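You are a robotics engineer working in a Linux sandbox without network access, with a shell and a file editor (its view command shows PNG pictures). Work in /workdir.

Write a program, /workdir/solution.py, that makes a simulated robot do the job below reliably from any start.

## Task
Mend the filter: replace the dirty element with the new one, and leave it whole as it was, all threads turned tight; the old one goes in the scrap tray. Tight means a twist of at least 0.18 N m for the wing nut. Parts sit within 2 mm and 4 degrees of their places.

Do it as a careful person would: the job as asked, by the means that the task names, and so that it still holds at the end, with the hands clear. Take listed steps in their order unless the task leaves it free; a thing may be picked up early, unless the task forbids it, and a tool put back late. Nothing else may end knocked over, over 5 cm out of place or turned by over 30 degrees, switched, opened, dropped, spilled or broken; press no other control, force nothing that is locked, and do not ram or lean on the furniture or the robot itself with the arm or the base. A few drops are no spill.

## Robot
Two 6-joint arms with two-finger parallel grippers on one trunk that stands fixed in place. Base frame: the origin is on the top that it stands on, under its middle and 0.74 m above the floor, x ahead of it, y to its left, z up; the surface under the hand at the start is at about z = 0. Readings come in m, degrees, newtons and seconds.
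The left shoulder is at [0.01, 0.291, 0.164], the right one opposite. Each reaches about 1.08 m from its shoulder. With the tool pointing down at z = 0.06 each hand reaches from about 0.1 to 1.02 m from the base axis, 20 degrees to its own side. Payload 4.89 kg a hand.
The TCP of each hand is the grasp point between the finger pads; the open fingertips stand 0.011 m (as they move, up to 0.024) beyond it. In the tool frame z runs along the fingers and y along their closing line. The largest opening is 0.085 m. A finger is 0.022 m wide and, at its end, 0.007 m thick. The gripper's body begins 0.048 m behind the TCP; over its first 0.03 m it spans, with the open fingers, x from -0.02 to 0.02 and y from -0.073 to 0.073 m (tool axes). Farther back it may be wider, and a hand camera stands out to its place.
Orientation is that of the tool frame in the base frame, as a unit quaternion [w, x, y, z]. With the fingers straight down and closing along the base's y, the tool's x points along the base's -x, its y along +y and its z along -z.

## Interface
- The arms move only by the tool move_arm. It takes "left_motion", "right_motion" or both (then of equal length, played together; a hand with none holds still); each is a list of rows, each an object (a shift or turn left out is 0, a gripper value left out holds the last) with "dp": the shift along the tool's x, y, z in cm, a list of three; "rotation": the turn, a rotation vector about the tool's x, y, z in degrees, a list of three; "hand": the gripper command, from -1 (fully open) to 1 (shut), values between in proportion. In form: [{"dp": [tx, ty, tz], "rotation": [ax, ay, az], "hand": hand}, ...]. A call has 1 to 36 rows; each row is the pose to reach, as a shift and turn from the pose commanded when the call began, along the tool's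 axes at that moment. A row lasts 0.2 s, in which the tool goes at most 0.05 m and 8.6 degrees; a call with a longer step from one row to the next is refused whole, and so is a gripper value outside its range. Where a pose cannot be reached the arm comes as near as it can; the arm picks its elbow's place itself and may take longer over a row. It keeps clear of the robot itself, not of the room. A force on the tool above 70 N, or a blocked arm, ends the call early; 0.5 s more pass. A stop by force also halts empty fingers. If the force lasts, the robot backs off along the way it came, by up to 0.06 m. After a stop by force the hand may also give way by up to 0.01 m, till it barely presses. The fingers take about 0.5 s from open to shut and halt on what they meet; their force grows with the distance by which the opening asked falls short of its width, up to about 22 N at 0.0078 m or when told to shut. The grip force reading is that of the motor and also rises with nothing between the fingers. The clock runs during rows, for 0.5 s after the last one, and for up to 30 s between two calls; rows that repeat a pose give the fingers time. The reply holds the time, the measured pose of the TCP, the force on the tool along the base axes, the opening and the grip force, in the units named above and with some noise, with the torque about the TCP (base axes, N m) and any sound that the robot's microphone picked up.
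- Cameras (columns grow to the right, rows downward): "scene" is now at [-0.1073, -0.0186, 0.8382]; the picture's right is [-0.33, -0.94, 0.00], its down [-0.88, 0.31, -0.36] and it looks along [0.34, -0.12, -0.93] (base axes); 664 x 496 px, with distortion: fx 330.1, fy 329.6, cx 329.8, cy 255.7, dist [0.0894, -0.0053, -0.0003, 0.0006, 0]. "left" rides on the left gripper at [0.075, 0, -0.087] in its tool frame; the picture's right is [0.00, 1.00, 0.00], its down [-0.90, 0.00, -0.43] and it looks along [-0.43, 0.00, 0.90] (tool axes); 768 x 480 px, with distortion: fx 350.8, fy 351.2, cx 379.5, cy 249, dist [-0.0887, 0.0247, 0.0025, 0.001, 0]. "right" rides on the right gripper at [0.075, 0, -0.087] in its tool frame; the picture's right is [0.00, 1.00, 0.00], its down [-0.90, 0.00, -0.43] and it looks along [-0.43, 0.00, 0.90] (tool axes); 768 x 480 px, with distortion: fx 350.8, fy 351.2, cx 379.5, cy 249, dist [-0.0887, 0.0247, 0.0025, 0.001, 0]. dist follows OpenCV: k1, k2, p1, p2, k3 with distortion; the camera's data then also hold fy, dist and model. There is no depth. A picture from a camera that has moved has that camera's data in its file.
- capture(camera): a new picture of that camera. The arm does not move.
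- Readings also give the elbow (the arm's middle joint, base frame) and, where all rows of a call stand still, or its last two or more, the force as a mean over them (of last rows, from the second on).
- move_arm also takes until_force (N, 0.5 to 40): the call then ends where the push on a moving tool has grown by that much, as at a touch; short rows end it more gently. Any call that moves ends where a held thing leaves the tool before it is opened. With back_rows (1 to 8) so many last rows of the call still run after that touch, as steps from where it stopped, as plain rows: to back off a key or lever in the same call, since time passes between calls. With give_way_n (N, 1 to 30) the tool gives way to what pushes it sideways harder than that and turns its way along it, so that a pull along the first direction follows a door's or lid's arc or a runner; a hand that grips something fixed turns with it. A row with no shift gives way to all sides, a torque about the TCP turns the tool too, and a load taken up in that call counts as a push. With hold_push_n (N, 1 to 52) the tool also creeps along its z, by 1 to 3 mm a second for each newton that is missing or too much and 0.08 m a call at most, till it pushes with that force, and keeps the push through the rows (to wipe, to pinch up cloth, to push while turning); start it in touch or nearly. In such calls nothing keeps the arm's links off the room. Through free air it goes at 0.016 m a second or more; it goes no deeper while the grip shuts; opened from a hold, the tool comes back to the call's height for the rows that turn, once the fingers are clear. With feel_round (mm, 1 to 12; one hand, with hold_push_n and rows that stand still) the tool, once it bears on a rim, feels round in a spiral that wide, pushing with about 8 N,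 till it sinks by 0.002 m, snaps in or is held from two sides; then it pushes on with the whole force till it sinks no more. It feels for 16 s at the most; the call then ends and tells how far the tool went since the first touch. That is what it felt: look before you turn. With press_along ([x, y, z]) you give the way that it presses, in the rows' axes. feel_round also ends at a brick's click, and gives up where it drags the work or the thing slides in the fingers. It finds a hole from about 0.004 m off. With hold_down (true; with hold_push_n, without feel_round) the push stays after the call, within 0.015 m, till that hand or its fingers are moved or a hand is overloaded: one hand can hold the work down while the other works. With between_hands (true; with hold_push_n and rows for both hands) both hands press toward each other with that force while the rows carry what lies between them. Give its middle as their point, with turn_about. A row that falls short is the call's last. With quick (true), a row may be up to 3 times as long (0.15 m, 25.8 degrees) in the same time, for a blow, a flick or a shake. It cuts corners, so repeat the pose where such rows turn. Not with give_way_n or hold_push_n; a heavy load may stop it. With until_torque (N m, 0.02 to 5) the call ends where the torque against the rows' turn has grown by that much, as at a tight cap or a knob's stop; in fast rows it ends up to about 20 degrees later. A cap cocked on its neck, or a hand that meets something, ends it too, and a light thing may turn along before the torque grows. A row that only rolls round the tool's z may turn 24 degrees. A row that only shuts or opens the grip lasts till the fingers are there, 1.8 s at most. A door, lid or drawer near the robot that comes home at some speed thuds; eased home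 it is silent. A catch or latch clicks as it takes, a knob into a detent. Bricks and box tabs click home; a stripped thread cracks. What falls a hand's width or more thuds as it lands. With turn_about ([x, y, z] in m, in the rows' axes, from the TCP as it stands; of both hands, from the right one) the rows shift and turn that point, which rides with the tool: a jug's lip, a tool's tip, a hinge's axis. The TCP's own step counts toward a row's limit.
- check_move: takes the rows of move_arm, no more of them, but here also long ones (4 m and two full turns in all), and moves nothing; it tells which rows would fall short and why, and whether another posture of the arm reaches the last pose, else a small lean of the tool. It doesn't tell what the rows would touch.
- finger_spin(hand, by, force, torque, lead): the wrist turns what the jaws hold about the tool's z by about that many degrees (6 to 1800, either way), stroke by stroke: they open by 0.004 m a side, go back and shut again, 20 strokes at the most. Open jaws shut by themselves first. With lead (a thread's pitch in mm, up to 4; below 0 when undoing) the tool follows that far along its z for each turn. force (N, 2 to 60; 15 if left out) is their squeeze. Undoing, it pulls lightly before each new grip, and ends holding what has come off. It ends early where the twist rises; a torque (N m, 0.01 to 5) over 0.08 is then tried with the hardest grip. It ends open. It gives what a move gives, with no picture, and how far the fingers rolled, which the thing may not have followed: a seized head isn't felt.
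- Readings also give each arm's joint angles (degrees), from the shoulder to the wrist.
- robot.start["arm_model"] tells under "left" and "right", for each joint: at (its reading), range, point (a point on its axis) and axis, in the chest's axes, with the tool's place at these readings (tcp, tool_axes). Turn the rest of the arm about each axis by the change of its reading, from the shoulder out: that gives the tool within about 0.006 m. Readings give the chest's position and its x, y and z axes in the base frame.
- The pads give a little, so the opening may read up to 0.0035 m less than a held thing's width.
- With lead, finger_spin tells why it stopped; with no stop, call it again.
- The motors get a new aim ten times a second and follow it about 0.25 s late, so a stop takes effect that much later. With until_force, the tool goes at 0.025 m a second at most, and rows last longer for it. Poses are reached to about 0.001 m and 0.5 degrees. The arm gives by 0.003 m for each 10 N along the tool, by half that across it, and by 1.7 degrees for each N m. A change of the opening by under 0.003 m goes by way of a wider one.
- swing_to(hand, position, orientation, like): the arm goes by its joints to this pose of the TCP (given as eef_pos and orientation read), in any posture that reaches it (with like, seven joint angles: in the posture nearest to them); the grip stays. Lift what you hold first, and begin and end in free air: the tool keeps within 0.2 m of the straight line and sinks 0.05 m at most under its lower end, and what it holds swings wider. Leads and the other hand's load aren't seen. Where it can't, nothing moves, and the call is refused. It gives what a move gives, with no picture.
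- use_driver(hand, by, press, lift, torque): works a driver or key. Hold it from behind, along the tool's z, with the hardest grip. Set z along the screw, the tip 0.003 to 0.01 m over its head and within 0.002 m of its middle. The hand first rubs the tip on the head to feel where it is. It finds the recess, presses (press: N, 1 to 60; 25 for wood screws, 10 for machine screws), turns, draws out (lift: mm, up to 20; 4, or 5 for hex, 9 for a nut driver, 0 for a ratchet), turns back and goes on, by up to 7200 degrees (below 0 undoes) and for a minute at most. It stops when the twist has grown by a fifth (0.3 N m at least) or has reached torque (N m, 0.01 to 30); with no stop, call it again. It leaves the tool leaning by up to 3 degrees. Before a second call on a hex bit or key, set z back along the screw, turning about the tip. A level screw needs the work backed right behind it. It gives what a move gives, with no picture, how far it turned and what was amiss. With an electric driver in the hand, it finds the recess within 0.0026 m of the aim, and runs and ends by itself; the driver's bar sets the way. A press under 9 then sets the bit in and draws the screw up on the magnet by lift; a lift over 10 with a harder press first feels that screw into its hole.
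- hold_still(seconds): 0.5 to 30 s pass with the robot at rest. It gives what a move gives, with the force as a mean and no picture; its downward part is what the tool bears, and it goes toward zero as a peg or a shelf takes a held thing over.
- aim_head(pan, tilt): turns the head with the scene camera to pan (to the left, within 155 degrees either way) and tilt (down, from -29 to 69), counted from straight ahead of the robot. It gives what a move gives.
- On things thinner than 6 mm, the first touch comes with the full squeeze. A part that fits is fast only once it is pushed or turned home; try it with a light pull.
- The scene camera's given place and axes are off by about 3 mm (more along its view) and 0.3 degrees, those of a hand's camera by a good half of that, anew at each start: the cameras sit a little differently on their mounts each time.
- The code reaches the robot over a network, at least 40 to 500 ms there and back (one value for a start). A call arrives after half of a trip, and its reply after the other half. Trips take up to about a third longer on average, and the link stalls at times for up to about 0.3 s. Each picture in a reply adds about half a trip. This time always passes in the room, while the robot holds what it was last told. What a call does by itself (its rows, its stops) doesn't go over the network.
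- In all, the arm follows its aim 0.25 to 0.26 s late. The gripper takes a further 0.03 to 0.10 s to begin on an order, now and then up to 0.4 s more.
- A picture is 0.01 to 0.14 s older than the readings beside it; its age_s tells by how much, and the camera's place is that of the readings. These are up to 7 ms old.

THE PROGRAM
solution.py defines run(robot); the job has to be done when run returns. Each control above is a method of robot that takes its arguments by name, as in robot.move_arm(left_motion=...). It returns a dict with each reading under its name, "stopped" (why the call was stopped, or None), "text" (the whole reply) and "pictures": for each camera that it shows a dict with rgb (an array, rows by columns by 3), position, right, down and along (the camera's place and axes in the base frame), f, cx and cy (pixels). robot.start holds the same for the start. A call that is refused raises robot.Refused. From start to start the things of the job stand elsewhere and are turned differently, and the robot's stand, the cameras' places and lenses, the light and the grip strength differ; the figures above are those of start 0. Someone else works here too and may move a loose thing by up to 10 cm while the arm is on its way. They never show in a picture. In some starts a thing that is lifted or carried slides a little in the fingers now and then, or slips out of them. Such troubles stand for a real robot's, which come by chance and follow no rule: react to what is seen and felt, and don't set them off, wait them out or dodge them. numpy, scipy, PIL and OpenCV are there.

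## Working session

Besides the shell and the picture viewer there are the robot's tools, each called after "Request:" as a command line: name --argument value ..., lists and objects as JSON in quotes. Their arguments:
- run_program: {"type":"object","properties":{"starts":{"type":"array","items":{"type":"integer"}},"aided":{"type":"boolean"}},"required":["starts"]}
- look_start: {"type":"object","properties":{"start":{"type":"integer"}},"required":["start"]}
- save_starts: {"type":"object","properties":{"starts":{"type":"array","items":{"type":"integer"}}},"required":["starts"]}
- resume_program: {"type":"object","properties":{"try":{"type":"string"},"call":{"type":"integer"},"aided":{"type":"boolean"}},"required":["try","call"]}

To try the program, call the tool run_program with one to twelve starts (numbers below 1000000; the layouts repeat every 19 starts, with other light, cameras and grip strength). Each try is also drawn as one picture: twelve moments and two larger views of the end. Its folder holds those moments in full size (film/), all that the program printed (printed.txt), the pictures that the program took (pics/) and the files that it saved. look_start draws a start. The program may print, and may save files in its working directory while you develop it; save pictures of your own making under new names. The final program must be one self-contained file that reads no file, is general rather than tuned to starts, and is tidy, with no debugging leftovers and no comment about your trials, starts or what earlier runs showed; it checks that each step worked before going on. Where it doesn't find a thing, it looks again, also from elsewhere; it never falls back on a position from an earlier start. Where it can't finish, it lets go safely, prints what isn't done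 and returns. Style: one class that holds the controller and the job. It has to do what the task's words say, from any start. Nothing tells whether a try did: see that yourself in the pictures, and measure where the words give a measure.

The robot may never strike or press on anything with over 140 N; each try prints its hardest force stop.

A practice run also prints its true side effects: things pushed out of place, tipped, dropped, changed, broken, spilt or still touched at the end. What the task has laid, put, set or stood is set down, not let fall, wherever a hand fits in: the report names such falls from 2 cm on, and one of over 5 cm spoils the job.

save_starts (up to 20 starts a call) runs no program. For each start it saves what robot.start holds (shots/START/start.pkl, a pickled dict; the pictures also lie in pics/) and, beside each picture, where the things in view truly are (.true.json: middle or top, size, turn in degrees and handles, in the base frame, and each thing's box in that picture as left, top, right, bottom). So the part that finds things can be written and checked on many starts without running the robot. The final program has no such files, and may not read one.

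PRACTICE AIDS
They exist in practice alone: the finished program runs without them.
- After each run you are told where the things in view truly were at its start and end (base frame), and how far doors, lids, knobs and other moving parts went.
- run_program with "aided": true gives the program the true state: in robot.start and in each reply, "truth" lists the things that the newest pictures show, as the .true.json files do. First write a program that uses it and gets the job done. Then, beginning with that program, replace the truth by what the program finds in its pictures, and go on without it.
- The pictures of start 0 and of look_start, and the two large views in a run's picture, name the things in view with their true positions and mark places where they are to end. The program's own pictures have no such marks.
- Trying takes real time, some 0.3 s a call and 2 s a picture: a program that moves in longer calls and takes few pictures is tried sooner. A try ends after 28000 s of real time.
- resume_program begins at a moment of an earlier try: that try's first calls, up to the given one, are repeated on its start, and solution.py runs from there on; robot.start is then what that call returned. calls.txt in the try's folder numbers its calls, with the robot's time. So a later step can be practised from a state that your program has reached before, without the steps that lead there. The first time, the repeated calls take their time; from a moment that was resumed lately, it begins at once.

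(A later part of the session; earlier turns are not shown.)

View /workdir/tmp/m0.png

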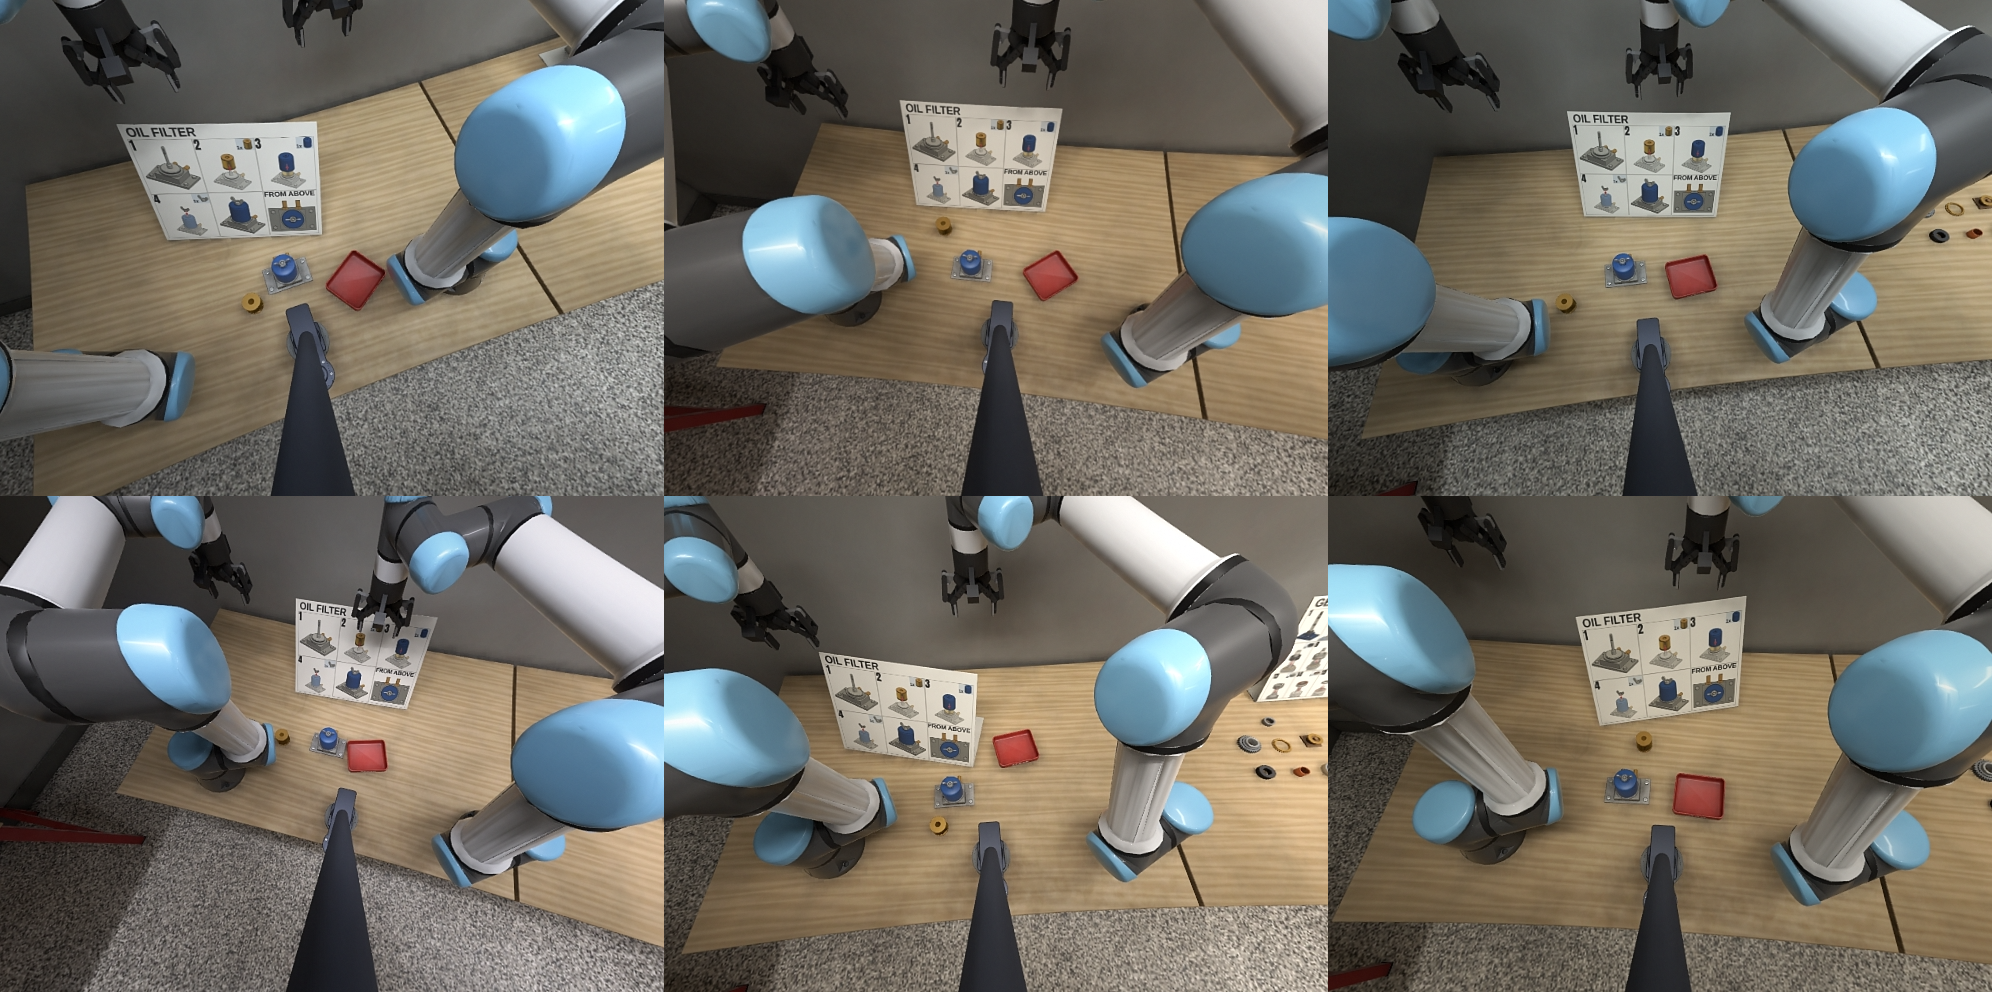

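View /workdir/tmp/z.png

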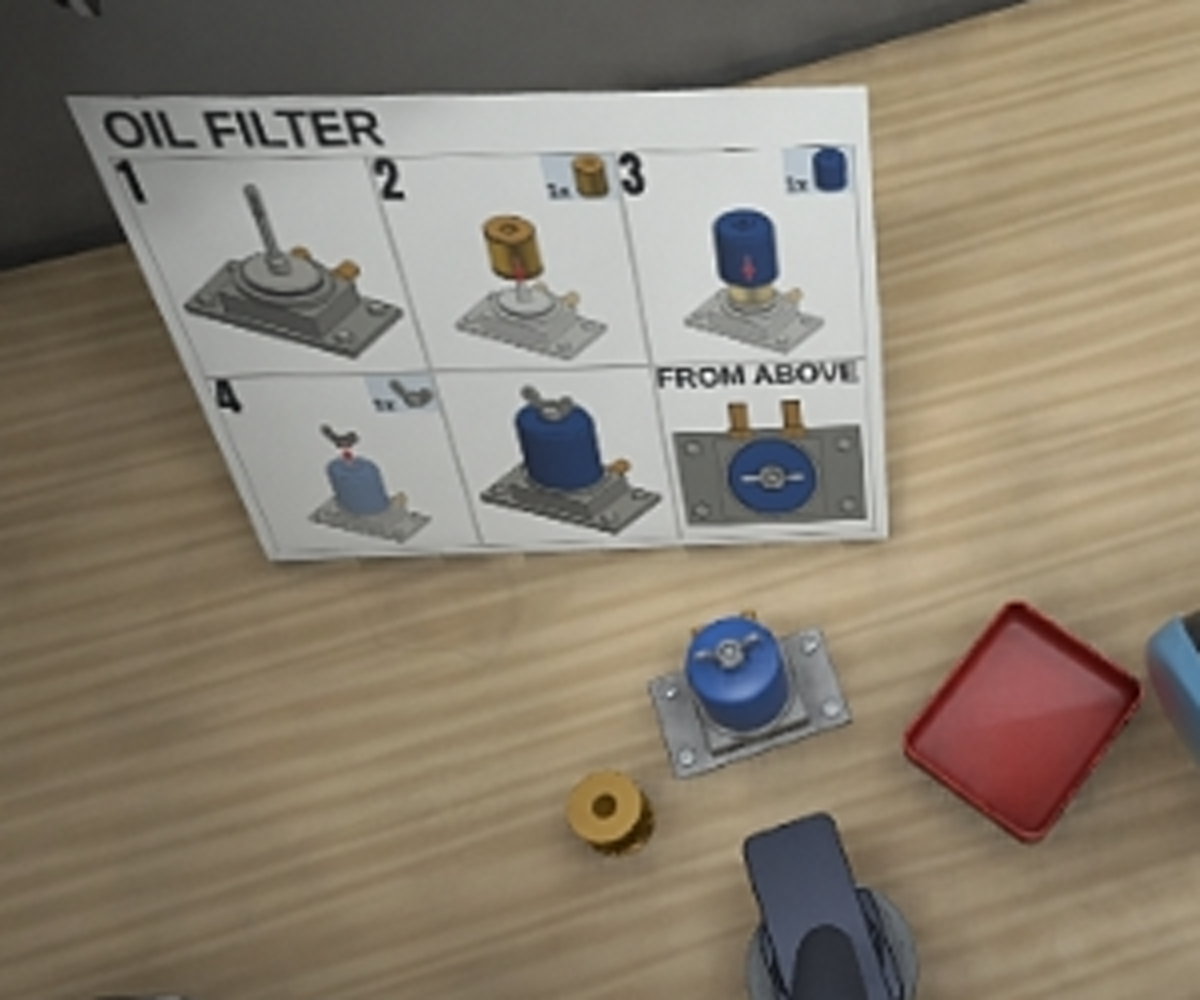

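View /workdir/tmp/m1.png

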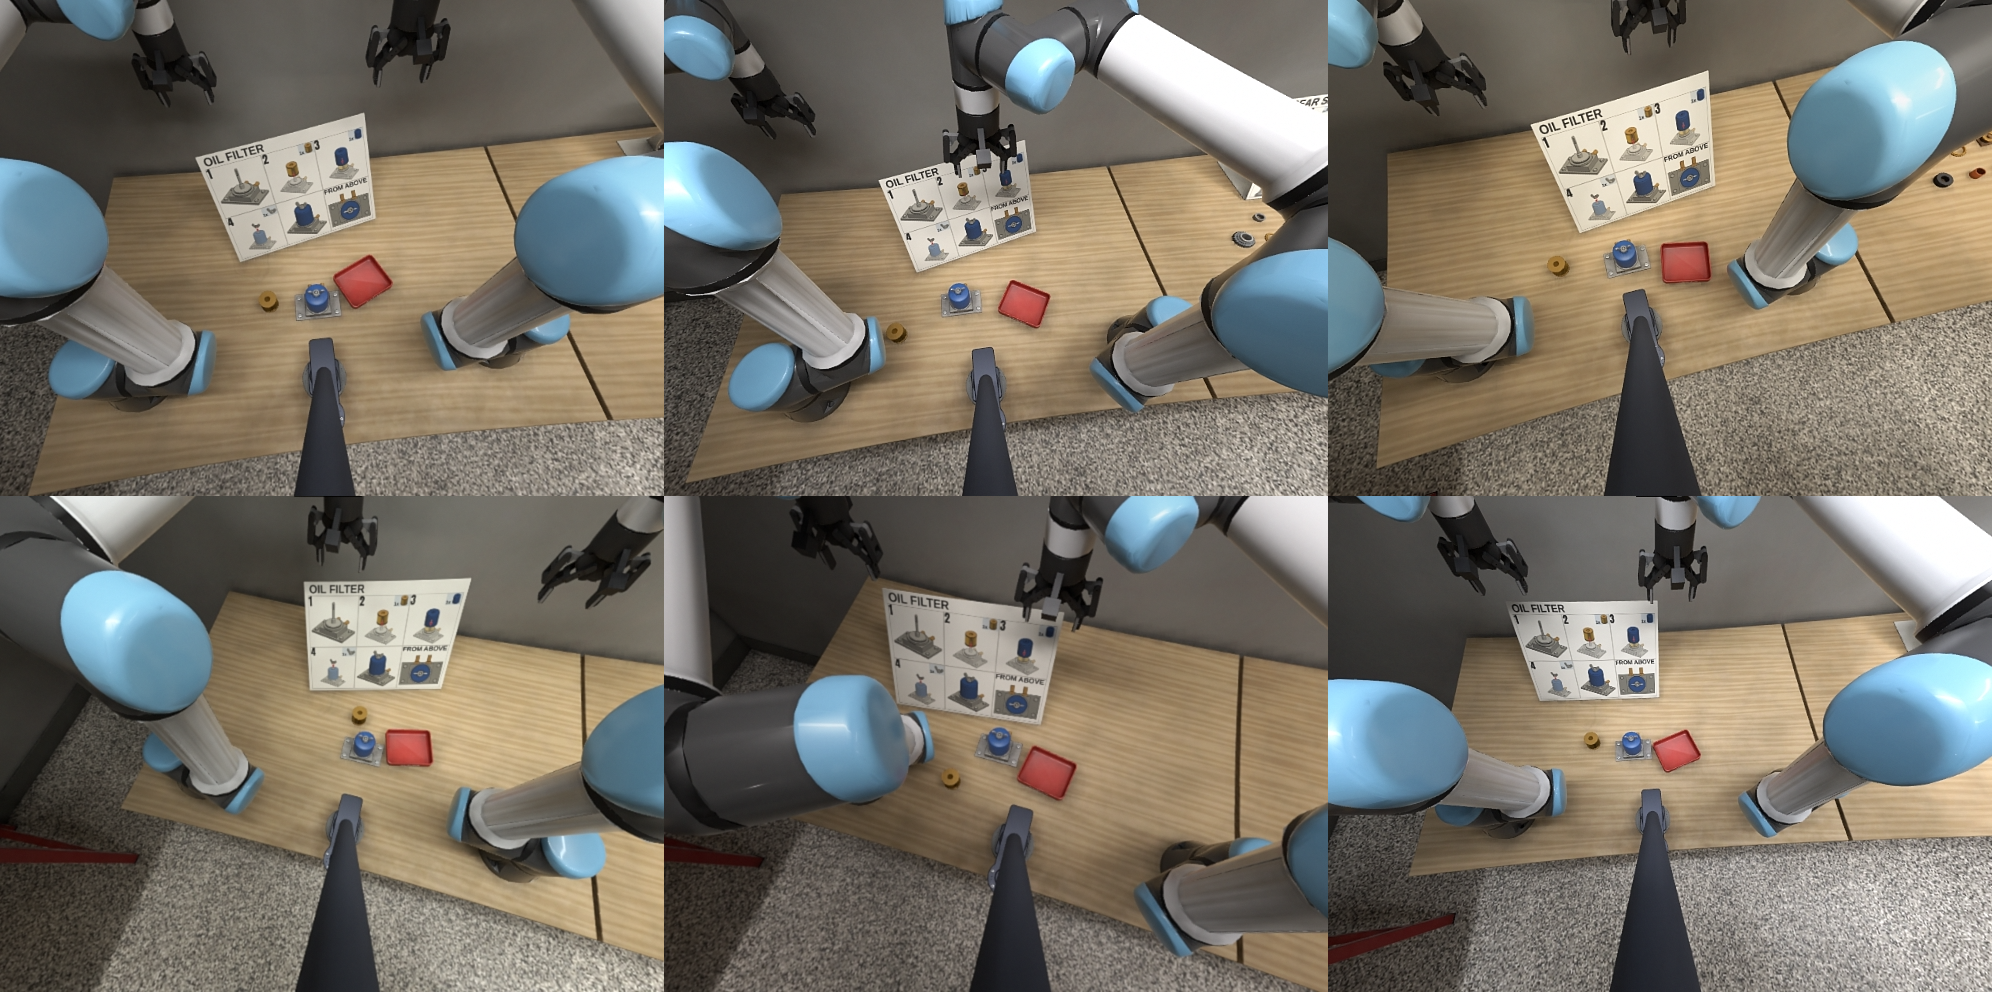

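```bash
cd /workdir; python3 - <<'E'
import pickle
for i in range(19):
    s=pickle.load(open(f'shots/{i}/start.pkl','rb'))
    p=s['pictures']['scene']; l=s['pictures']['left']
    print(i,s['left_eef_pos'],s['right_eef_pos'],s['left_orientation'],s['head pan, tilt'],p['position'],p['f'],l['f'],l['rgb'].shape,p['rgb'].shape,s['arm_model']['left']['point'][0],s['chest position'])
E
```

```text
0 [0.4595, 0.1198, 0.3858] [0.5142, -0.2242, 0.3681] [0.0, 0.0, 1.0, 0.0] [-19.5, 68.8] [-0.1073 -0.0186  0.8382] 330.1 350.8 (480, 768, 3) (496, 664, 3) [0.06, 0.42, 0.0] [0.0, -0.0, 0.164]
1 [0.4188, 0.4481, 0.3202] [0.4748, -0.0029, 0.394] [0.0, 0.0, 1.0, 0.0] [5.8, 67.7] [-0.103   0.0058  0.8392] 294.0 350.8 (480, 768, 3) (496, 664, 3) [0.06, 0.42, 0.0] [-0.0002, 0.0, 0.164]
2 [0.5037, 0.3148, 0.3673] [0.5548, -0.0837, 0.3323] [0.0, 0.0, 1.0, 0.0] [-6.8, 65.2] [-0.1    -0.0072  0.8417] 306.0 350.8 (480, 768, 3) (496, 664, 3) [0.06, 0.42, 0.0] [-0.0, -0.0001, 0.1641]
3 [0.4944, 0.4536, 0.288] [0.4739, 0.0232, 0.2987] [0.0, 0.0, 1.0, 0.0] [14.0, 68.5] [-0.1054  0.0137  0.8384] 257.6 350.8 (480, 768, 3) (496, 664, 3) [0.06, 0.42, 0.0] [-0.0002, 0.0, 0.164]
4 [0.5093, 0.453, 0.2955] [0.5614, 0.0038, 0.3361] [0.0, 0.0, 1.0, 0.0] [-4.0, 63.4] [-0.0975 -0.0045  0.8438] 285.6 350.8 (480, 768, 3) (496, 664, 3) [0.06, 0.42, 0.0] [0.0001, -0.0001, 0.1638]
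5 [0.5991, 0.4421, 0.3335] [0.5588, -0.0504, 0.3415] [0.0, 0.0, 1.0, 0.0] [3.2, 64.5] [-0.0987  0.0034  0.8425] 326.1 350.8 (480, 768, 3) (496, 664, 3) [0.06, 0.42, 0.0] [-0.0, 0.0001, 0.1639]
6 [0.5836, 0.239, 0.3335] [0.5182, -0.215, 0.3972] [0.0, 0.0, 1.0, 0.0] [-5.9, 63.2] [-0.0975 -0.0065  0.8439] 327.1 350.8 (480, 768, 3) (496, 664, 3) [0.06, 0.42, 0.0] [-0.0, -0.0001, 0.164]
7 [0.6278, 0.4199, 0.3184] [0.3864, -0.0389, 0.3837] [0.0, 0.0, 1.0, 0.0] [-7.3, 60.0] [-0.0939 -0.0085  0.8475] 295.4 350.8 (480, 768, 3) (496, 664, 3) [0.06, 0.42, 0.0] [-0.0001, 0.0001, 0.1641]
8 [0.4989, 0.2566, 0.2917] [0.5383, -0.1579, 0.3249] [0.0, 0.0, 1.0, 0.0] [-14.0, 70.2] [-0.1075 -0.0131  0.8368] 319.5 350.8 (480, 768, 3) (496, 664, 3) [0.06, 0.42, 0.0] [0.0, 0.0002, 0.164]
9 [0.5408, 0.1494, 0.338] [0.5487, -0.3389, 0.3249] [0.0, -0.001, 1.0, 0.0] [14.2, 68.8] [-0.1058  0.0136  0.8382] 299.2 350.8 (480, 768, 3) (496, 664, 3) [0.06, 0.42, 0.0] [-0.0, -0.0, 0.164]
10 [0.3918, 0.4556, 0.3482] [0.3859, 0.044, 0.3438] [0.0, -0.001, 1.0, 0.0] [16.4, 67.9] [-0.1053  0.0161  0.8391] 326.1 350.8 (480, 768, 3) (496, 664, 3) [0.06, 0.42, 0.0] [0.0, 0.0, 0.1642]
11 [0.508, 0.3097, 0.367] [0.4685, -0.0771, 0.3698] [0.0, 0.0, 1.0, 0.0] [-3.9, 68.5] [-0.1039 -0.0038  0.8384] 269.7 350.8 (480, 768, 3) (496, 664, 3) [0.06, 0.42, 0.0] [-0.0001, -0.0001, 0.164]
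12 [0.5177, 0.2168, 0.2891] [0.5168, -0.2185, 0.369] [0.0, 0.0, 1.0, 0.0] [-9.0, 71.7] [-0.1087 -0.0082  0.8354] 257.9 350.8 (480, 768, 3) (496, 664, 3) [0.06, 0.42, 0.0] [0.0001, 0.0, 0.1639]
13 [0.5237, 0.5708, 0.3723] [0.3876, 0.0247, 0.3408] [0.0, 0.0, 1.0, 0.0] [1.3, 63.4] [-0.0974  0.0013  0.8438] 329.3 350.8 (480, 768, 3) (496, 664, 3) [0.06, 0.42, 0.0] [0.0, 0.0001, 0.1641]
14 [0.6076, 0.2415, 0.2937] [0.5305, -0.1828, 0.3278] [0.0, 0.0, 1.0, 0.0] [-24.0, 57.1] [-0.0962 -0.0284  0.8511] 294.0 350.8 (480, 768, 3) (496, 664, 3) [0.06, 0.42, 0.0] [-0.0001, -0.0001, 0.1641]
15 [0.5277, 0.517, 0.3048] [0.5553, -0.0786, 0.3003] [0.0, 0.0, 1.0, 0.0] [-8.2, 63.0] [-0.0975 -0.009   0.8441] 290.5 350.8 (480, 768, 3) (496, 664, 3) [0.06, 0.42, 0.0] [0.0001, 0.0002, 0.1639]
16 [0.5358, 0.2981, 0.344] [0.5476, -0.1206, 0.3025] [0.0, 0.0, 1.0, 0.0] [13.9, 61.6] [-0.0971  0.0155  0.8457] 268.2 350.8 (480, 768, 3) (496, 664, 3) [0.06, 0.42, 0.0] [-0.0001, 0.0001, 0.1641]
17 [0.6011, 0.3716, 0.3141] [0.5504, -0.108, 0.3273] [0.0, 0.0, 1.0, 0.0] [5.0, 66.3] [-0.1012  0.0052  0.8407] 295.0 350.8 (480, 768, 3) (496, 664, 3) [0.06, 0.42, 0.0] [0.0, -0.0001, 0.1639]
18 [0.5737, 0.4141, 0.3966] [0.5897, -0.1577, 0.2968] [0.0, 0.0, 1.0, 0.0] [4.7, 70.3] [-0.1064  0.0044  0.8367] 264.5 350.8 (480, 768, 3) (496, 664, 3) [0.06, 0.42, 0.0] [0.0001, -0.0001, 0.1641]
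```

```bash
cd /workdir; mkdir -p dev; cat > dev/lib.py <<'E'
import numpy as np, cv2, pickle, time
from scipy.spatial.transform import Rotation as Rot

def down(yaw=0.0, tilt=0.0):
    """tool pointing down, turned by yaw about base z; tilt about tool y"""
    R0=np.diag([-1.,1.,-1.])
    return Rot.from_euler('z',yaw,degrees=True).as_matrix()@R0@Rot.from_euler('y',tilt,degrees=True).as_matrix()

class Dev:
    def __init__(s,robot):
        s.r=robot; s.last=robot.start; s.n=0; s.log=[]
    def pose(s,h):
        q=s.last[h+'_orientation']
        return np.array(s.last[h+'_eef_pos']), Rot.from_quat([q[1],q[2],q[3],q[0]]).as_matrix()
    def rows(s,h,p,R,step=0.04,astep=8.0,hand=None,n=None):
        p0,R0=s.pose(h)
        if R is None: R=R0
        d=R0.T@(np.array(p)-p0); rv=Rot.from_matrix(R0.T@R).as_rotvec(degrees=True)
        if n is None: n=int(max(1,np.ceil(np.linalg.norm(d)/step),np.ceil(np.linalg.norm(rv)/astep)))
        out=[]
        for i in range(1,n+1):
            row={'dp':(d*100*i/n).tolist(),'rotation':(rv*i/n).tolist()}
            if hand is not None: row['hand']=hand
            out.append(row)
        return out
    def call(s,name,quiet=False,**kw):
        r=getattr(s.r,name)(**kw)
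        if 'left_eef_pos' in r: s.last=r
        if not quiet:
            print('---',name,{k:v for k,v in kw.items() if 'motion' not in k},'pics',list(r.get('pictures',{})))
            print(r['text'])
        return r
    def brief(s,h,tag=''):
        r=s.last
        print(tag,h,'t',r['t'],'p',r[h+'_eef_pos'],'q',r[h+'_orientation'],'F',r[h+'_ft_force'],'T',r[h+'_ft_torque'],'w',r[h+'_gripper_width'],'ff',r[h+'_finger_force'],'j',r[h+'_joint angles'],'stop',r['stopped'])
    def go(s,h,p,R=None,step=0.04,hand=None,tag='go',**kw):
        rows=s.rows(h,p,R,step=step,hand=hand)
        r=s.call('move_arm',quiet=True,**{h+'_motion':rows},**kw)
        s.brief(h,tag)
        return r
    def grip(s,h,v,n=1):
        r=s.call('move_arm',quiet=True,**{h+'_motion':[{'hand':v}]*n}); s.brief(h,'grip'); return r
    def snap(s,cam,name):
        r=s.r.capture(camera=cam)
        pic=r['pictures'][cam]
        d=dict(pic); d['state']={k:v for k,v in s.last.items() if k not in('pictures','text','arm_model')}; d['truth']=r.get('truth')
        pickle.dump(d,open(f'{name}.pkl','wb'))
        cv2.imwrite(f'{name}.png',pic['rgb'][:,:,::-1])
        return r
    def truth(s,name,r=None):
        t=(r or s.r.start)['truth']
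        if isinstance(t,dict): t=t['things']
        for o in t:
            if o['name']==name: return o
E
cat > dev/e1.py <<'E'
def run(robot):
    d=Dev(robot)
    print(robot.start['truth'])
    print([a for a in dir(robot) if not a.startswith('_')])
    c=np.array(d.truth('filter bowl')['centre']); e=np.array(d.truth('new element')['centre'])
    for h in('left','right'):
        p,R=d.pose(h); r=d.go(h,[p[0],p[1],0.40])
    print(r['text'], r.keys())
    for h in ('left','right'):
      for yaw in (0,90,-90,179):
        for t in ([0.135,0,0.1],[0.235,0.1,0.1],[0.163,0.23,0.03],[0.217,0.259,0.03],[0.091,0.14,0.03],[0.1,-0.16,0.03]):
            rows=d.rows(h,[t[0],t[1],0.4],down(yaw),n=1)+d.rows(h,t,down(yaw),n=1)
            try:
                r=robot.check_move(**{h+'_motion':rows}); print(h,yaw,t,r['text'])
            except robot.Refused as x: print('refused',x)
    h='right'
    d.go(h,[c[0]+0.04,c[1],0.40],down(0))
    d.go(h,[c[0]+0.04,c[1],0.22],down(0)); d.snap(h,'a0')
    d.go(h,[c[0],c[1],0.16],down(0)); r=d.snap(h,'a1'); print(r['text'],r.keys())
    d.snap('scene','s1')
    d.go(h,[c[0],c[1],0.135],down(0)); d.snap(h,'a2')
    d.go(h,[c[0],c[1],0.135],down(60)); d.snap(h,'a3')
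    d.go(h,[c[0],c[1],0.135],down(-60)); d.snap(h,'a4')
    d.go(h,[c[0],c[1],0.2],down(0))
    d.go(h,[e[0],e[1],0.2],down(0))
    d.go(h,[e[0],e[1],0.08],down(0)); d.snap(h,'a5')
    d.go(h,[e[0],e[1],0.2],down(0))
E
cat dev/lib.py dev/e1.py > solution.py
```

```text
(no output)
```

Request:
run_program --starts '[1]' --aided true

```text
start 1: the program ran to its end; ended at 23 s after 67 calls; force stops 0; side effects: none; picture: runs/002_start1/film.png
truly, at the start (base frame, m): new element middle [0.31, 0.202, 0.023], turned 136.0 degrees; filter bowl middle [0.185, 0.1, 0.06], turned -90.0 degrees; wing nut middle [0.185, 0.1, 0.101], turned -90.0 degrees; scrap tray top [0.186, -0.133, 0.004], turned -53.0 degrees; leaflet middle [0.491, 0.103, 0.133], turned -87.0 degrees
truly, at the end (base frame, m): new element middle [0.31, 0.202, 0.023], turned 136.0 degrees; filter bowl middle [0.185, 0.1, 0.06], turned -90.0 degrees; wing nut middle [0.185, 0.1, 0.101], turned -90.0 degrees; scrap tray top [0.186, -0.133, 0.004], turned -53.0 degrees; leaflet middle [0.491, 0.103, 0.133], turned -87.0 degrees; scrap tray middle [0.186, -0.133, 0.013], turned -53.0 degrees
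he other arm; short by 0.259 m and 0.0 degrees; no clear posture reaches the last pose from here)
right 179 [0.217, 0.259, 0.03] right hand would fall short: row 2 (row 2: the arm would meet the other arm; short by 0.152 m and 0.0 degrees; no clear posture reaches the last pose from here; it does with the tool turned by [30.0, -1.0, 0.0] degrees about the base axes)
right 179 [0.091, 0.14, 0.03] right hand would fall short: row 1, 2 (row 1: the arm would meet the other arm; short by 0.031 m and 14.0 degrees; another posture of the arm reaches the last pose)
right 179 [0.1, -0.16, 0.03] every row is in reach
go right t 6.7 p [0.2248, 0.1007, 0.4002] q [0.001, 0.0, 1.0, 0.0] F [0.4, -0.2, 0.4] T [0.04, -0.03, 0.03] w 0.0854 ff 0.2 j [58.3, 5.6, 0.0, 76.3, 81.9, 90.1, 58.3] stop None
go right t 8.2 p [0.2244, 0.1002, 0.22] q [0.0, 0.0, 1.0, -0.001] F [-0.9, 0.1, 0.1] T [0.0, -0.01, 0.01] w 0.0854 ff 0.0 j [58.3, 7.7, 0.0, 100.6, 108.2, 90.0, 58.3] stop None
go right t 9.3 p [0.1847, 0.0998, 0.1598] q [0.001, 0.0, 1.0, 0.0] F [0.3, -0.7, 0.4] T [0.01, -0.01, -0.02] w 0.0854 ff 0.1 j [62.1, 9.5, 0.0, 108.0, 117.6, 90.1, 62.1] stop None
taken dict_keys(['stopped', 'text', 'taken', 'truth', 'pictures'])
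go right t 10.3 p [0.186, 0.1, 0.1346] q [0.0, 0.0, 1.0, 0.0] F [-0.3, 0.0, -0.1] T [0.01, 0.0, 0.0] w 0.0854 ff 0.1 j [61.9, 11.3, 0.0, 110.0, 121.3, 90.0, 61.9] stop None
go right t 12.6 p [0.1849, 0.1002, 0.1356] q [0.0, -0.499, 0.866, 0.002] F [-0.4, 0.2, 0.1] T [-0.01, 0.0, -0.01] w 0.0854 ff 0.1 j [61.9, 11.2, 0.0, 110.1, 121.4, 89.9, 2.0] stop None
go right t 16.3 p [0.1849, 0.0992, 0.135] q [0.001, 0.502, 0.865, 0.0] F [0.5, 0.3, -0.3] T [0.01, 0.01, 0.03] w 0.0854 ff 0.1 j [62.0, 11.2, 0.0, 110.1, 121.3, 90.1, 122.3] stop None
go right t 18.6 p [0.1851, 0.1003, 0.1994] q [-0.002, -0.002, 1.0, 0.002] F [-0.6, -0.1, 0.3] T [0.0, 0.01, 0.0] w 0.0854 ff 0.0 j [61.9, 7.1, 0.0, 104.5, 111.8, 89.7, 61.6] stop None
go right t 20.1 p [0.3102, 0.2017, 0.2002] q [-0.002, -0.001, 1.0, -0.004] F [-0.2, -0.7, 0.0] T [-0.01, 0.02, 0.01] w 0.0854 ff 0.2 j [56.6, 25.2, 0.0, 80.4, 105.2, 90.1, 56.4] stop None
go right t 21.5 p [0.3098, 0.2035, 0.0802] q [0.003, -0.001, 1.0, 0.001] F [-0.1, 0.0, 0.0] T [-0.01, 0.0, 0.01] w 0.0854 ff 0.0 j [56.7, 31.6, 0.0, 89.7, 121.5, 90.2, 56.6] stop None
go right t 22.9 p [0.3093, 0.2016, 0.2011] q [0.001, -0.001, 1.0, 0.002] F [-0.4, 0.5, 0.2] T [-0.03, -0.01, 0.02] w 0.0854 ff 0.0 j [56.6, 24.8, 0.0, 81.1, 106.1, 89.9, 56.5] stop None
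```

```bash
cd /workdir; ls -R runs/002_start1 | head -60; head -c 9000 runs/002_start1/printed.txt; head -20 runs/002_start1/calls.txt
```

```text
runs/002_start1:
a0.pkl
a0.png
a1.pkl
a1.png
a2.pkl
a2.png
a3.pkl
a3.png
a4.pkl
a4.png
a5.pkl
a5.png
calls.txt
film
film.png
pics
printed.txt
s1.pkl
s1.png
solution.py

runs/002_start1/film:
00_0s.png
01_0s.png
02_7s.png
03_7s.png
04_10s.png
05_10s.png
06_16s.png
07_16s.png
08_22s.png
09_22s.png
10_23s.png
11_23s.png

runs/002_start1/pics:
000_left.json
000_left.png
000_right.json
000_right.png
000_scene.json
000_scene.png
054_right.json
054_right.png
056_right.json
056_right.png
057_scene.json
057_scene.png
059_right.json
059_right.png
061_right.json
061_right.png
064_right.json
064_right.png
069_right.json
069_right.png
[{'name': 'new element', 'centre': [0.31, 0.202, 0.023], 'size': [0.045, 0.045, 0.045], 'yaw': 136.0, 'tilt': 0, 'foot_top_z': [0.0, 0.045]}, {'name': 'filter bowl', 'centre': [0.185, 0.1, 0.06], 'size': [0.058, 0.058, 0.06], 'yaw': -90.0, 'tilt': 0, 'foot_top_z': [0.03, 0.09]}, {'name': 'wing nut', 'centre': [0.185, 0.1, 0.101], 'size': [0.042, 0.018, 0.023], 'yaw': -90.0, 'tilt': 0, 'foot_top_z': [0.09, 0.112]}, {'name': 'scrap tray', 'top': [0.186, -0.133, 0.004], 'size': [0.12, 0.1], 'yaw': -53.0}, {'name': 'leaflet', 'centre': [0.491, 0.103, 0.133], 'size': [0.42, 0.193, 0.265], 'yaw': -87.0, 'tilt': 0, 'foot_top_z': [0.0, 0.265]}]
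['Refused', 'start']
go left t 1.0 p [0.4182, 0.4475, 0.3998] q [0.002, 0.0, 1.0, 0.001] F [0.1, -0.2, 0.9] T [0.01, -0.04, 0.0] w 0.0852 ff 0.1 j [-26.3, -20.8, 0.0, 99.0, 78.4, 90.0, -26.3] stop None
go right t 1.8 p [0.4746, -0.0029, 0.4] q [0.0, 0.0, 1.0, 0.0] F [0.0, -0.3, 0.4] T [0.02, 0.01, 0.0] w 0.0854 ff 0.1 j [32.0, 11.6, 0.0, 69.3, 80.9, 90.0, 32.0] stop None
t: 1.8
left_eef_pos: [0.4181, 0.4475, 0.3996]
left_orientation: [0.0, 0.0, 1.0, 0.0]
left_ft_force: [0.6, 0.8, 0.1]
left_ft_torque: [0.0, 0.02, -0.02]
left_gripper_width: 0.0852
left_finger_force: 0.1
left_joint angles: [-26.3, -20.7, 0.0, 98.9, 78.2, 90.0, -26.3]
left_elbow: [-0.0725, 0.3473, 0.5634]
right_eef_pos: [0.4746, -0.0029, 0.4]
right_orientation: [0.0, 0.0, 1.0, 0.0]
right_ft_force: [0.0, -0.3, 0.4]
right_ft_torque: [0.02, 0.01, 0.0]
right_gripper_width: 0.0854
right_finger_force: 0.1
right_joint angles: [32.0, 11.6, 0.0, 69.3, 80.9, 90.0, 32.0]
right_elbow: [0.129, -0.3694, 0.5841]
right joints allow a turn about the tool's z of: [140.0, -200.0]
chest position: [-0.0002, 0.0, 0.164]
chest axes: [[1.0, 0.0, 0.0], [0.0, 1.0, 0.0], [0.0, 0.0, 1.0]]
head pan, tilt: [5.8, 67.7] dict_keys(['stopped', 'text', 't', 'left_eef_pos', 'left_orientation', 'left_ft_force', 'left_ft_torque', 'left_gripper_width', 'left_finger_force', 'left_joint angles', 'left_elbow', 'right_eef_pos', 'right_orientation', 'right_ft_force', 'right_ft_torque', 'right_gripper_width', 'right_finger_force', 'right_joint angles', 'right_elbow', "right joints allow a turn about the tool's z of", 'chest position', 'chest axes', 'head pan, tilt', 'truth', 'pictures'])
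left 0 [0.135, 0, 0.1] every row is in reach
left 0 [0.235, 0.1, 0.1] every row is in reach
left 0 [0.163, 0.23, 0.03] left hand would fall short: row 2 (row 2: the arm would meet the robot's body; short by 0.066 m and 0.0 degrees; no clear posture reaches the last pose from here; it does with the tool turned by [0.0, 15.0, 0.0] degrees about the base axes)
left 0 [0.217, 0.259, 0.03] left hand would fall short: row 2 (row 2: the arm would meet the robot's body; short by 0.055 m and 0.0 degrees; no clear posture reaches the last pose from here; it does with the tool turned by [0.0, 15.0, 0.0] degrees about the base axes)
left 0 [0.091, 0.14, 0.03] every row is in reach
left 0 [0.1, -0.16, 0.03] left hand would fall short: row 1, 2 (row 1: the arm would meet the other arm; short by 0.024 m and 0.0 degrees; another posture of the arm reaches the last pose)
left 90 [0.135, 0, 0.1] every row is in reach
left 90 [0.235, 0.1, 0.1] every row is in reach
left 90 [0.163, 0.23, 0.03] left hand would fall short: row 2 (row 2: the arm would meet the robot's body; short by 0.03 m and 0.0 degrees; no clear posture reaches the last pose from here; it does with the tool turned by [0.0, -15.0, 0.0] degrees about the base axes)
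left 90 [0.217, 0.259, 0.03] left hand would fall short: row 2 (row 2: the arm would meet the robot's body; short by 0.023 m and 0.0 degrees; no clear posture reaches the last pose from here; it does with the tool turned by [0.0, -15.0, 0.0] degrees about the base axes)
left 90 [0.091, 0.14, 0.03] every row is in reach
left 90 [0.1, -0.16, 0.03] left hand would fall short: row 1, 2 (row 1: the arm would meet the other arm; short by 0.061 m and 8.0 degrees; another posture of the arm reaches the last pose)
left -90 [0.135, 0, 0.1] every row is in reach
left -90 [0.235, 0.1, 0.1] every row is in reach
left -90 [0.163, 0.23, 0.03] left hand would fall short: row 2 (row 2: the arm would meet the robot's body; short by 0.03 m and 0.0 degrees; no clear posture reaches the last pose from here; it does with the tool turned by [0.0, 15.0, 0.0] degrees about the base axes)
left -90 [0.217, 0.259, 0.03] left hand would fall short: row 2 (row 2: the arm would meet the robot's body; short by 0.023 m and 0.0 degrees; no clear posture reaches the last pose from here; it does with the tool turned by [0.0, 15.0, 0.0] degrees about the base axes)
left -90 [0.091, 0.14, 0.03] every row is in reach
left -90 [0.1, -0.16, 0.03] left hand would fall short: row 1, 2 (row 1: the arm would meet the other arm; short by 0.03 m and 4.0 degrees; another posture of the arm reaches the last pose)
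left 179 [0.135, 0, 0.1] left hand would fall short: row 1, 2 (row 1: joint 6 at its end (1 is at the shoulder); short by 0.133 m and 45.0 degrees; another posture of the arm reaches the last pose)
left 179 [0.235, 0.1, 0.1] left hand would fall short: row 1, 2 (row 1: joint 6 at its end (1 is at the shoulder); short by 0.069 m and 31.0 degrees; another posture of the arm reaches the last pose)
left 179 [0.163, 0.23, 0.03] left hand would fall short: row 1, 2 (row 1: joint 6 at its end (1 is at the shoulder); short by 0.032 m and 17.0 degrees; no clear posture reaches the last pose from here; it does with the tool turned by [15.0, 0.0, 0.0] degrees about the base axes)
left 179 [0.217, 0.259, 0.03] left hand would fall short: row 1, 2 (row 1: joint 6 at its end (1 is at the shoulder); short by 0.014 m and 9.0 degrees; no clear posture reaches the last pose from here; it does with the tool turned by [15.0, 0.0, 0.0] degrees about the base axes)
left 179 [0.091, 0.14, 0.03] left hand would fall short: row 1, 2 (row 1: joint 6 at its end (1 is at the shoulder); short by 0.089 m and 35.0 degrees; another posture of the arm reaches the last pose)
left 179 [0.1, -0.16, 0.03] left hand would fall short: row 1, 2 (row 1: joint 6 at its end (1 is at the shoulder); short by 0.211 m and 55.0 degrees; another posture of the arm reaches the last pose)
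right 0 [0.135, 0, 0.1] every row is in reach
right 0 [0.235, 0.1, 0.1] every row is in reach
right 0 [0.163, 0.23, 0.03] right hand would fall short: row 1, 2 (row 1: the arm would meet the other arm; short by 0.029 m and 0.0 degrees; no clear posture reaches the last pose from here)
right 0 [0.217, 0.259, 0.03] right hand would fall short: row 2 (row 2: the arm would meet the other arm; short by 0.179 m and 0.0 degrees; no clear posture reaches the last pose from here; it does with the tool turned by [30.0, 0.0, 0.0] degrees about the base axes)
right 0 [0.091, 0.14, 0.03] right hand would fall short: row 1, 2 (row 1: the arm would meet the other arm; short by 0.047 m and 0.0 degrees; another posture of the arm reaches the last pose)
right 0 [0.1, -0.16, 0.03] every row is in reach
right 90 [0.135, 0, 0.1] every row is in reach
right 90 [0.235, 0.1, 0.1] every row is in reach
right 90 [0.163, 0.23, 0.03] right hand would fall short: row 2 (row 2: the arm would meet the other arm; short by 0.34 m and 0.0 degrees; no clear posture reaches the last pose from here)
right 90 [0.217, 0.259, 0.03] right hand would fall short: row 2 (row 2: the arm would meet the other arm; short by 0.24 m and 0.0 degrees; no clear posture reaches the last pose from here; it does with the tool turned by [21.0, 21.0, 0.0] degrees about the base axes)
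right 90 [0.091, 0.14, 0.03] right hand would fall short: row 1, 2 (row 1: the arm would meet the other arm; short by 0.025 m and 5.0 degrees; another posture of the arm reaches the last pose)
right 90 [0.1, -0.16, 0.03] every row is in reach
right -90 [0.135, 0, 0.1] every row is in reach
right -90 [0.235, 0.1, 0.1] every row is in reach
right -90 [0.163, 0.23, 0.03] right hand would fall short: row 2 (row 2: the arm would meet the other arm; short by 0.34 m and 0.0 degrees; no clear posture reaches the last pose from here)
right -90 [0.217, 0.259, 0.03] right hand would fall short: row 2 (row 2: the arm would meet the other arm; short by 0.24 m and 0.0 degrees; no clear posture reaches the last pose from here; it does with the tool turned by [21.0, 21.0, 0.0] degrees about the base axes)
right -90 [0.091, 0.14, 0.03] right hand would fall short: row 1, 2 (row 1: the arm would meet the other arm; short by 0.02 m and 4.0 degrees; no clear posture reaches the last pose from here; it does with the tool turned by [11.0, 11.0, 0.0] degrees about the base axes)
right -90 [0.1, -0.16, 0.03] every row is in reach
right 179 [0.135, 0, 0.1] every row is in reach
right 179 [0.235, 0.1, 0.1] every row is in reach
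right 179 [0.163, 0.23, 0.03] right hand would fall short: row 2 (row 2: the arm would meet the other arm; short by 0.259 m and 0.0 degrees; no clear posture reaches the l1 1.0 s move_arm
2 1.8 s move_arm
3 1.8 s check_move
4 1.9 s check_move
5 2.0 s check_move
6 2.0 s check_move
7 2.1 s check_move
8 2.1 s check_move
9 2.2 s check_move
10 2.3 s check_move
11 2.3 s check_move
12 2.4 s check_move
13 2.4 s check_move
14 2.5 s check_move
15 2.5 s check_move
16 2.6 s check_move
17 2.7 s check_move
18 2.7 s check_move
19 2.8 s check_move
20 2.8 s check_move
```

View /workdir/runs/002_start1/film.png

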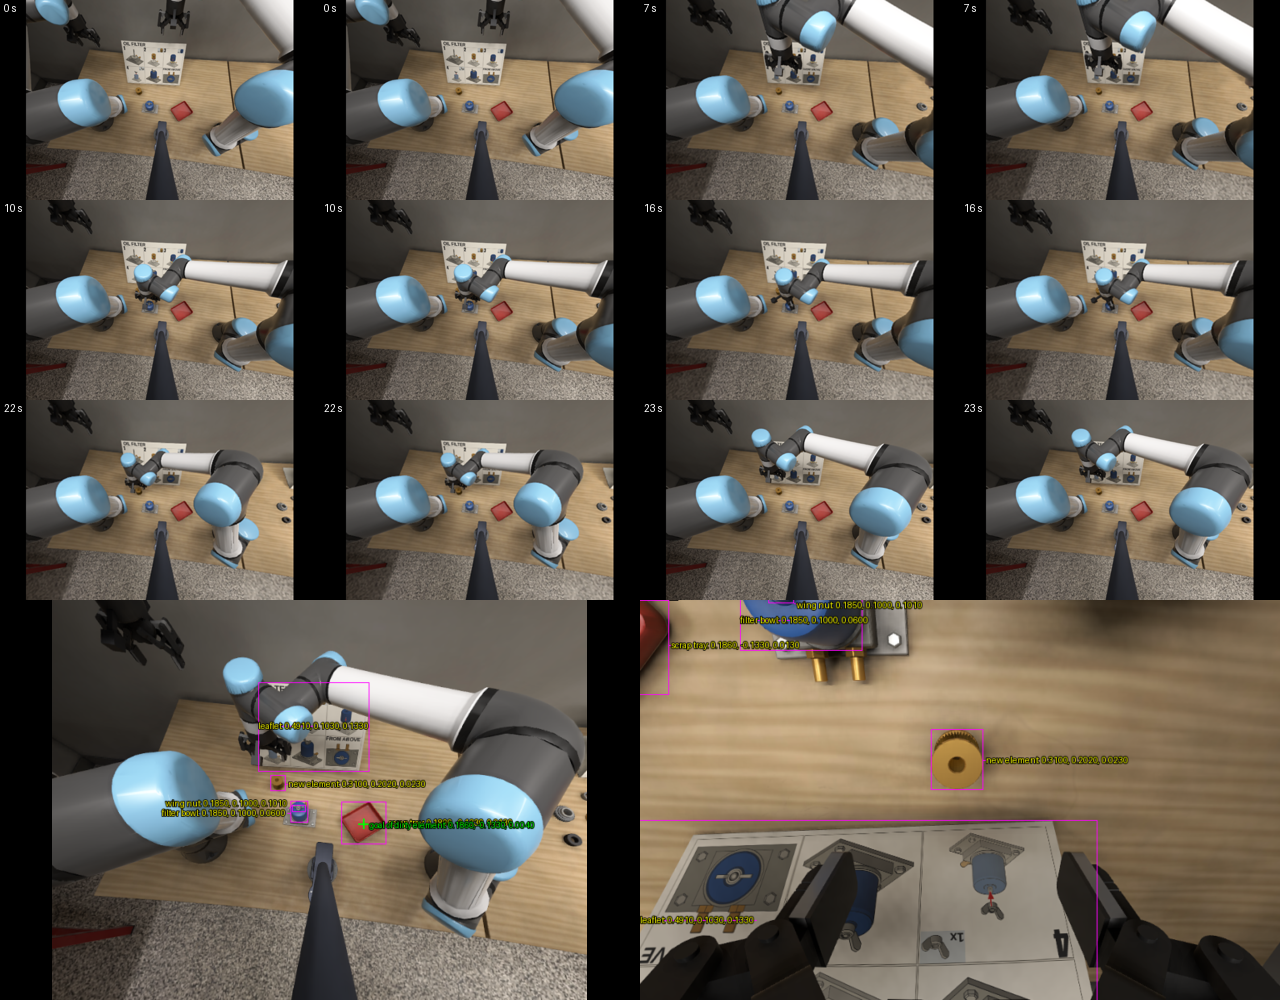

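```bash
cd /workdir; cat > dev/mont.py <<'E'
import sys, cv2, numpy as np
out=sys.argv[1]; cols=int(sys.argv[2]); fs=sys.argv[3:]
ims=[cv2.imread(f) for f in fs]
H=max(i.shape[0] for i in ims); W=max(i.shape[1] for i in ims)
t=[]
for f,i in zip(fs,ims):
    c=np.zeros((H,W,3),np.uint8); c[:i.shape[0],:i.shape[1]]=i
    cv2.putText(c,'/'.join(f.split('/')[-2:]),(5,15),0,0.5,(0,255,0),1); t.append(c)
while len(t)%cols: t.append(np.zeros((H,W,3),np.uint8))
cv2.imwrite(out,np.vstack([np.hstack(t[k:k+cols]) for k in range(0,len(t),cols)]))
E
python3 dev/mont.py tmp/m.png 2 runs/002_start1/a[0-5].png
```

```text
(no output)
```

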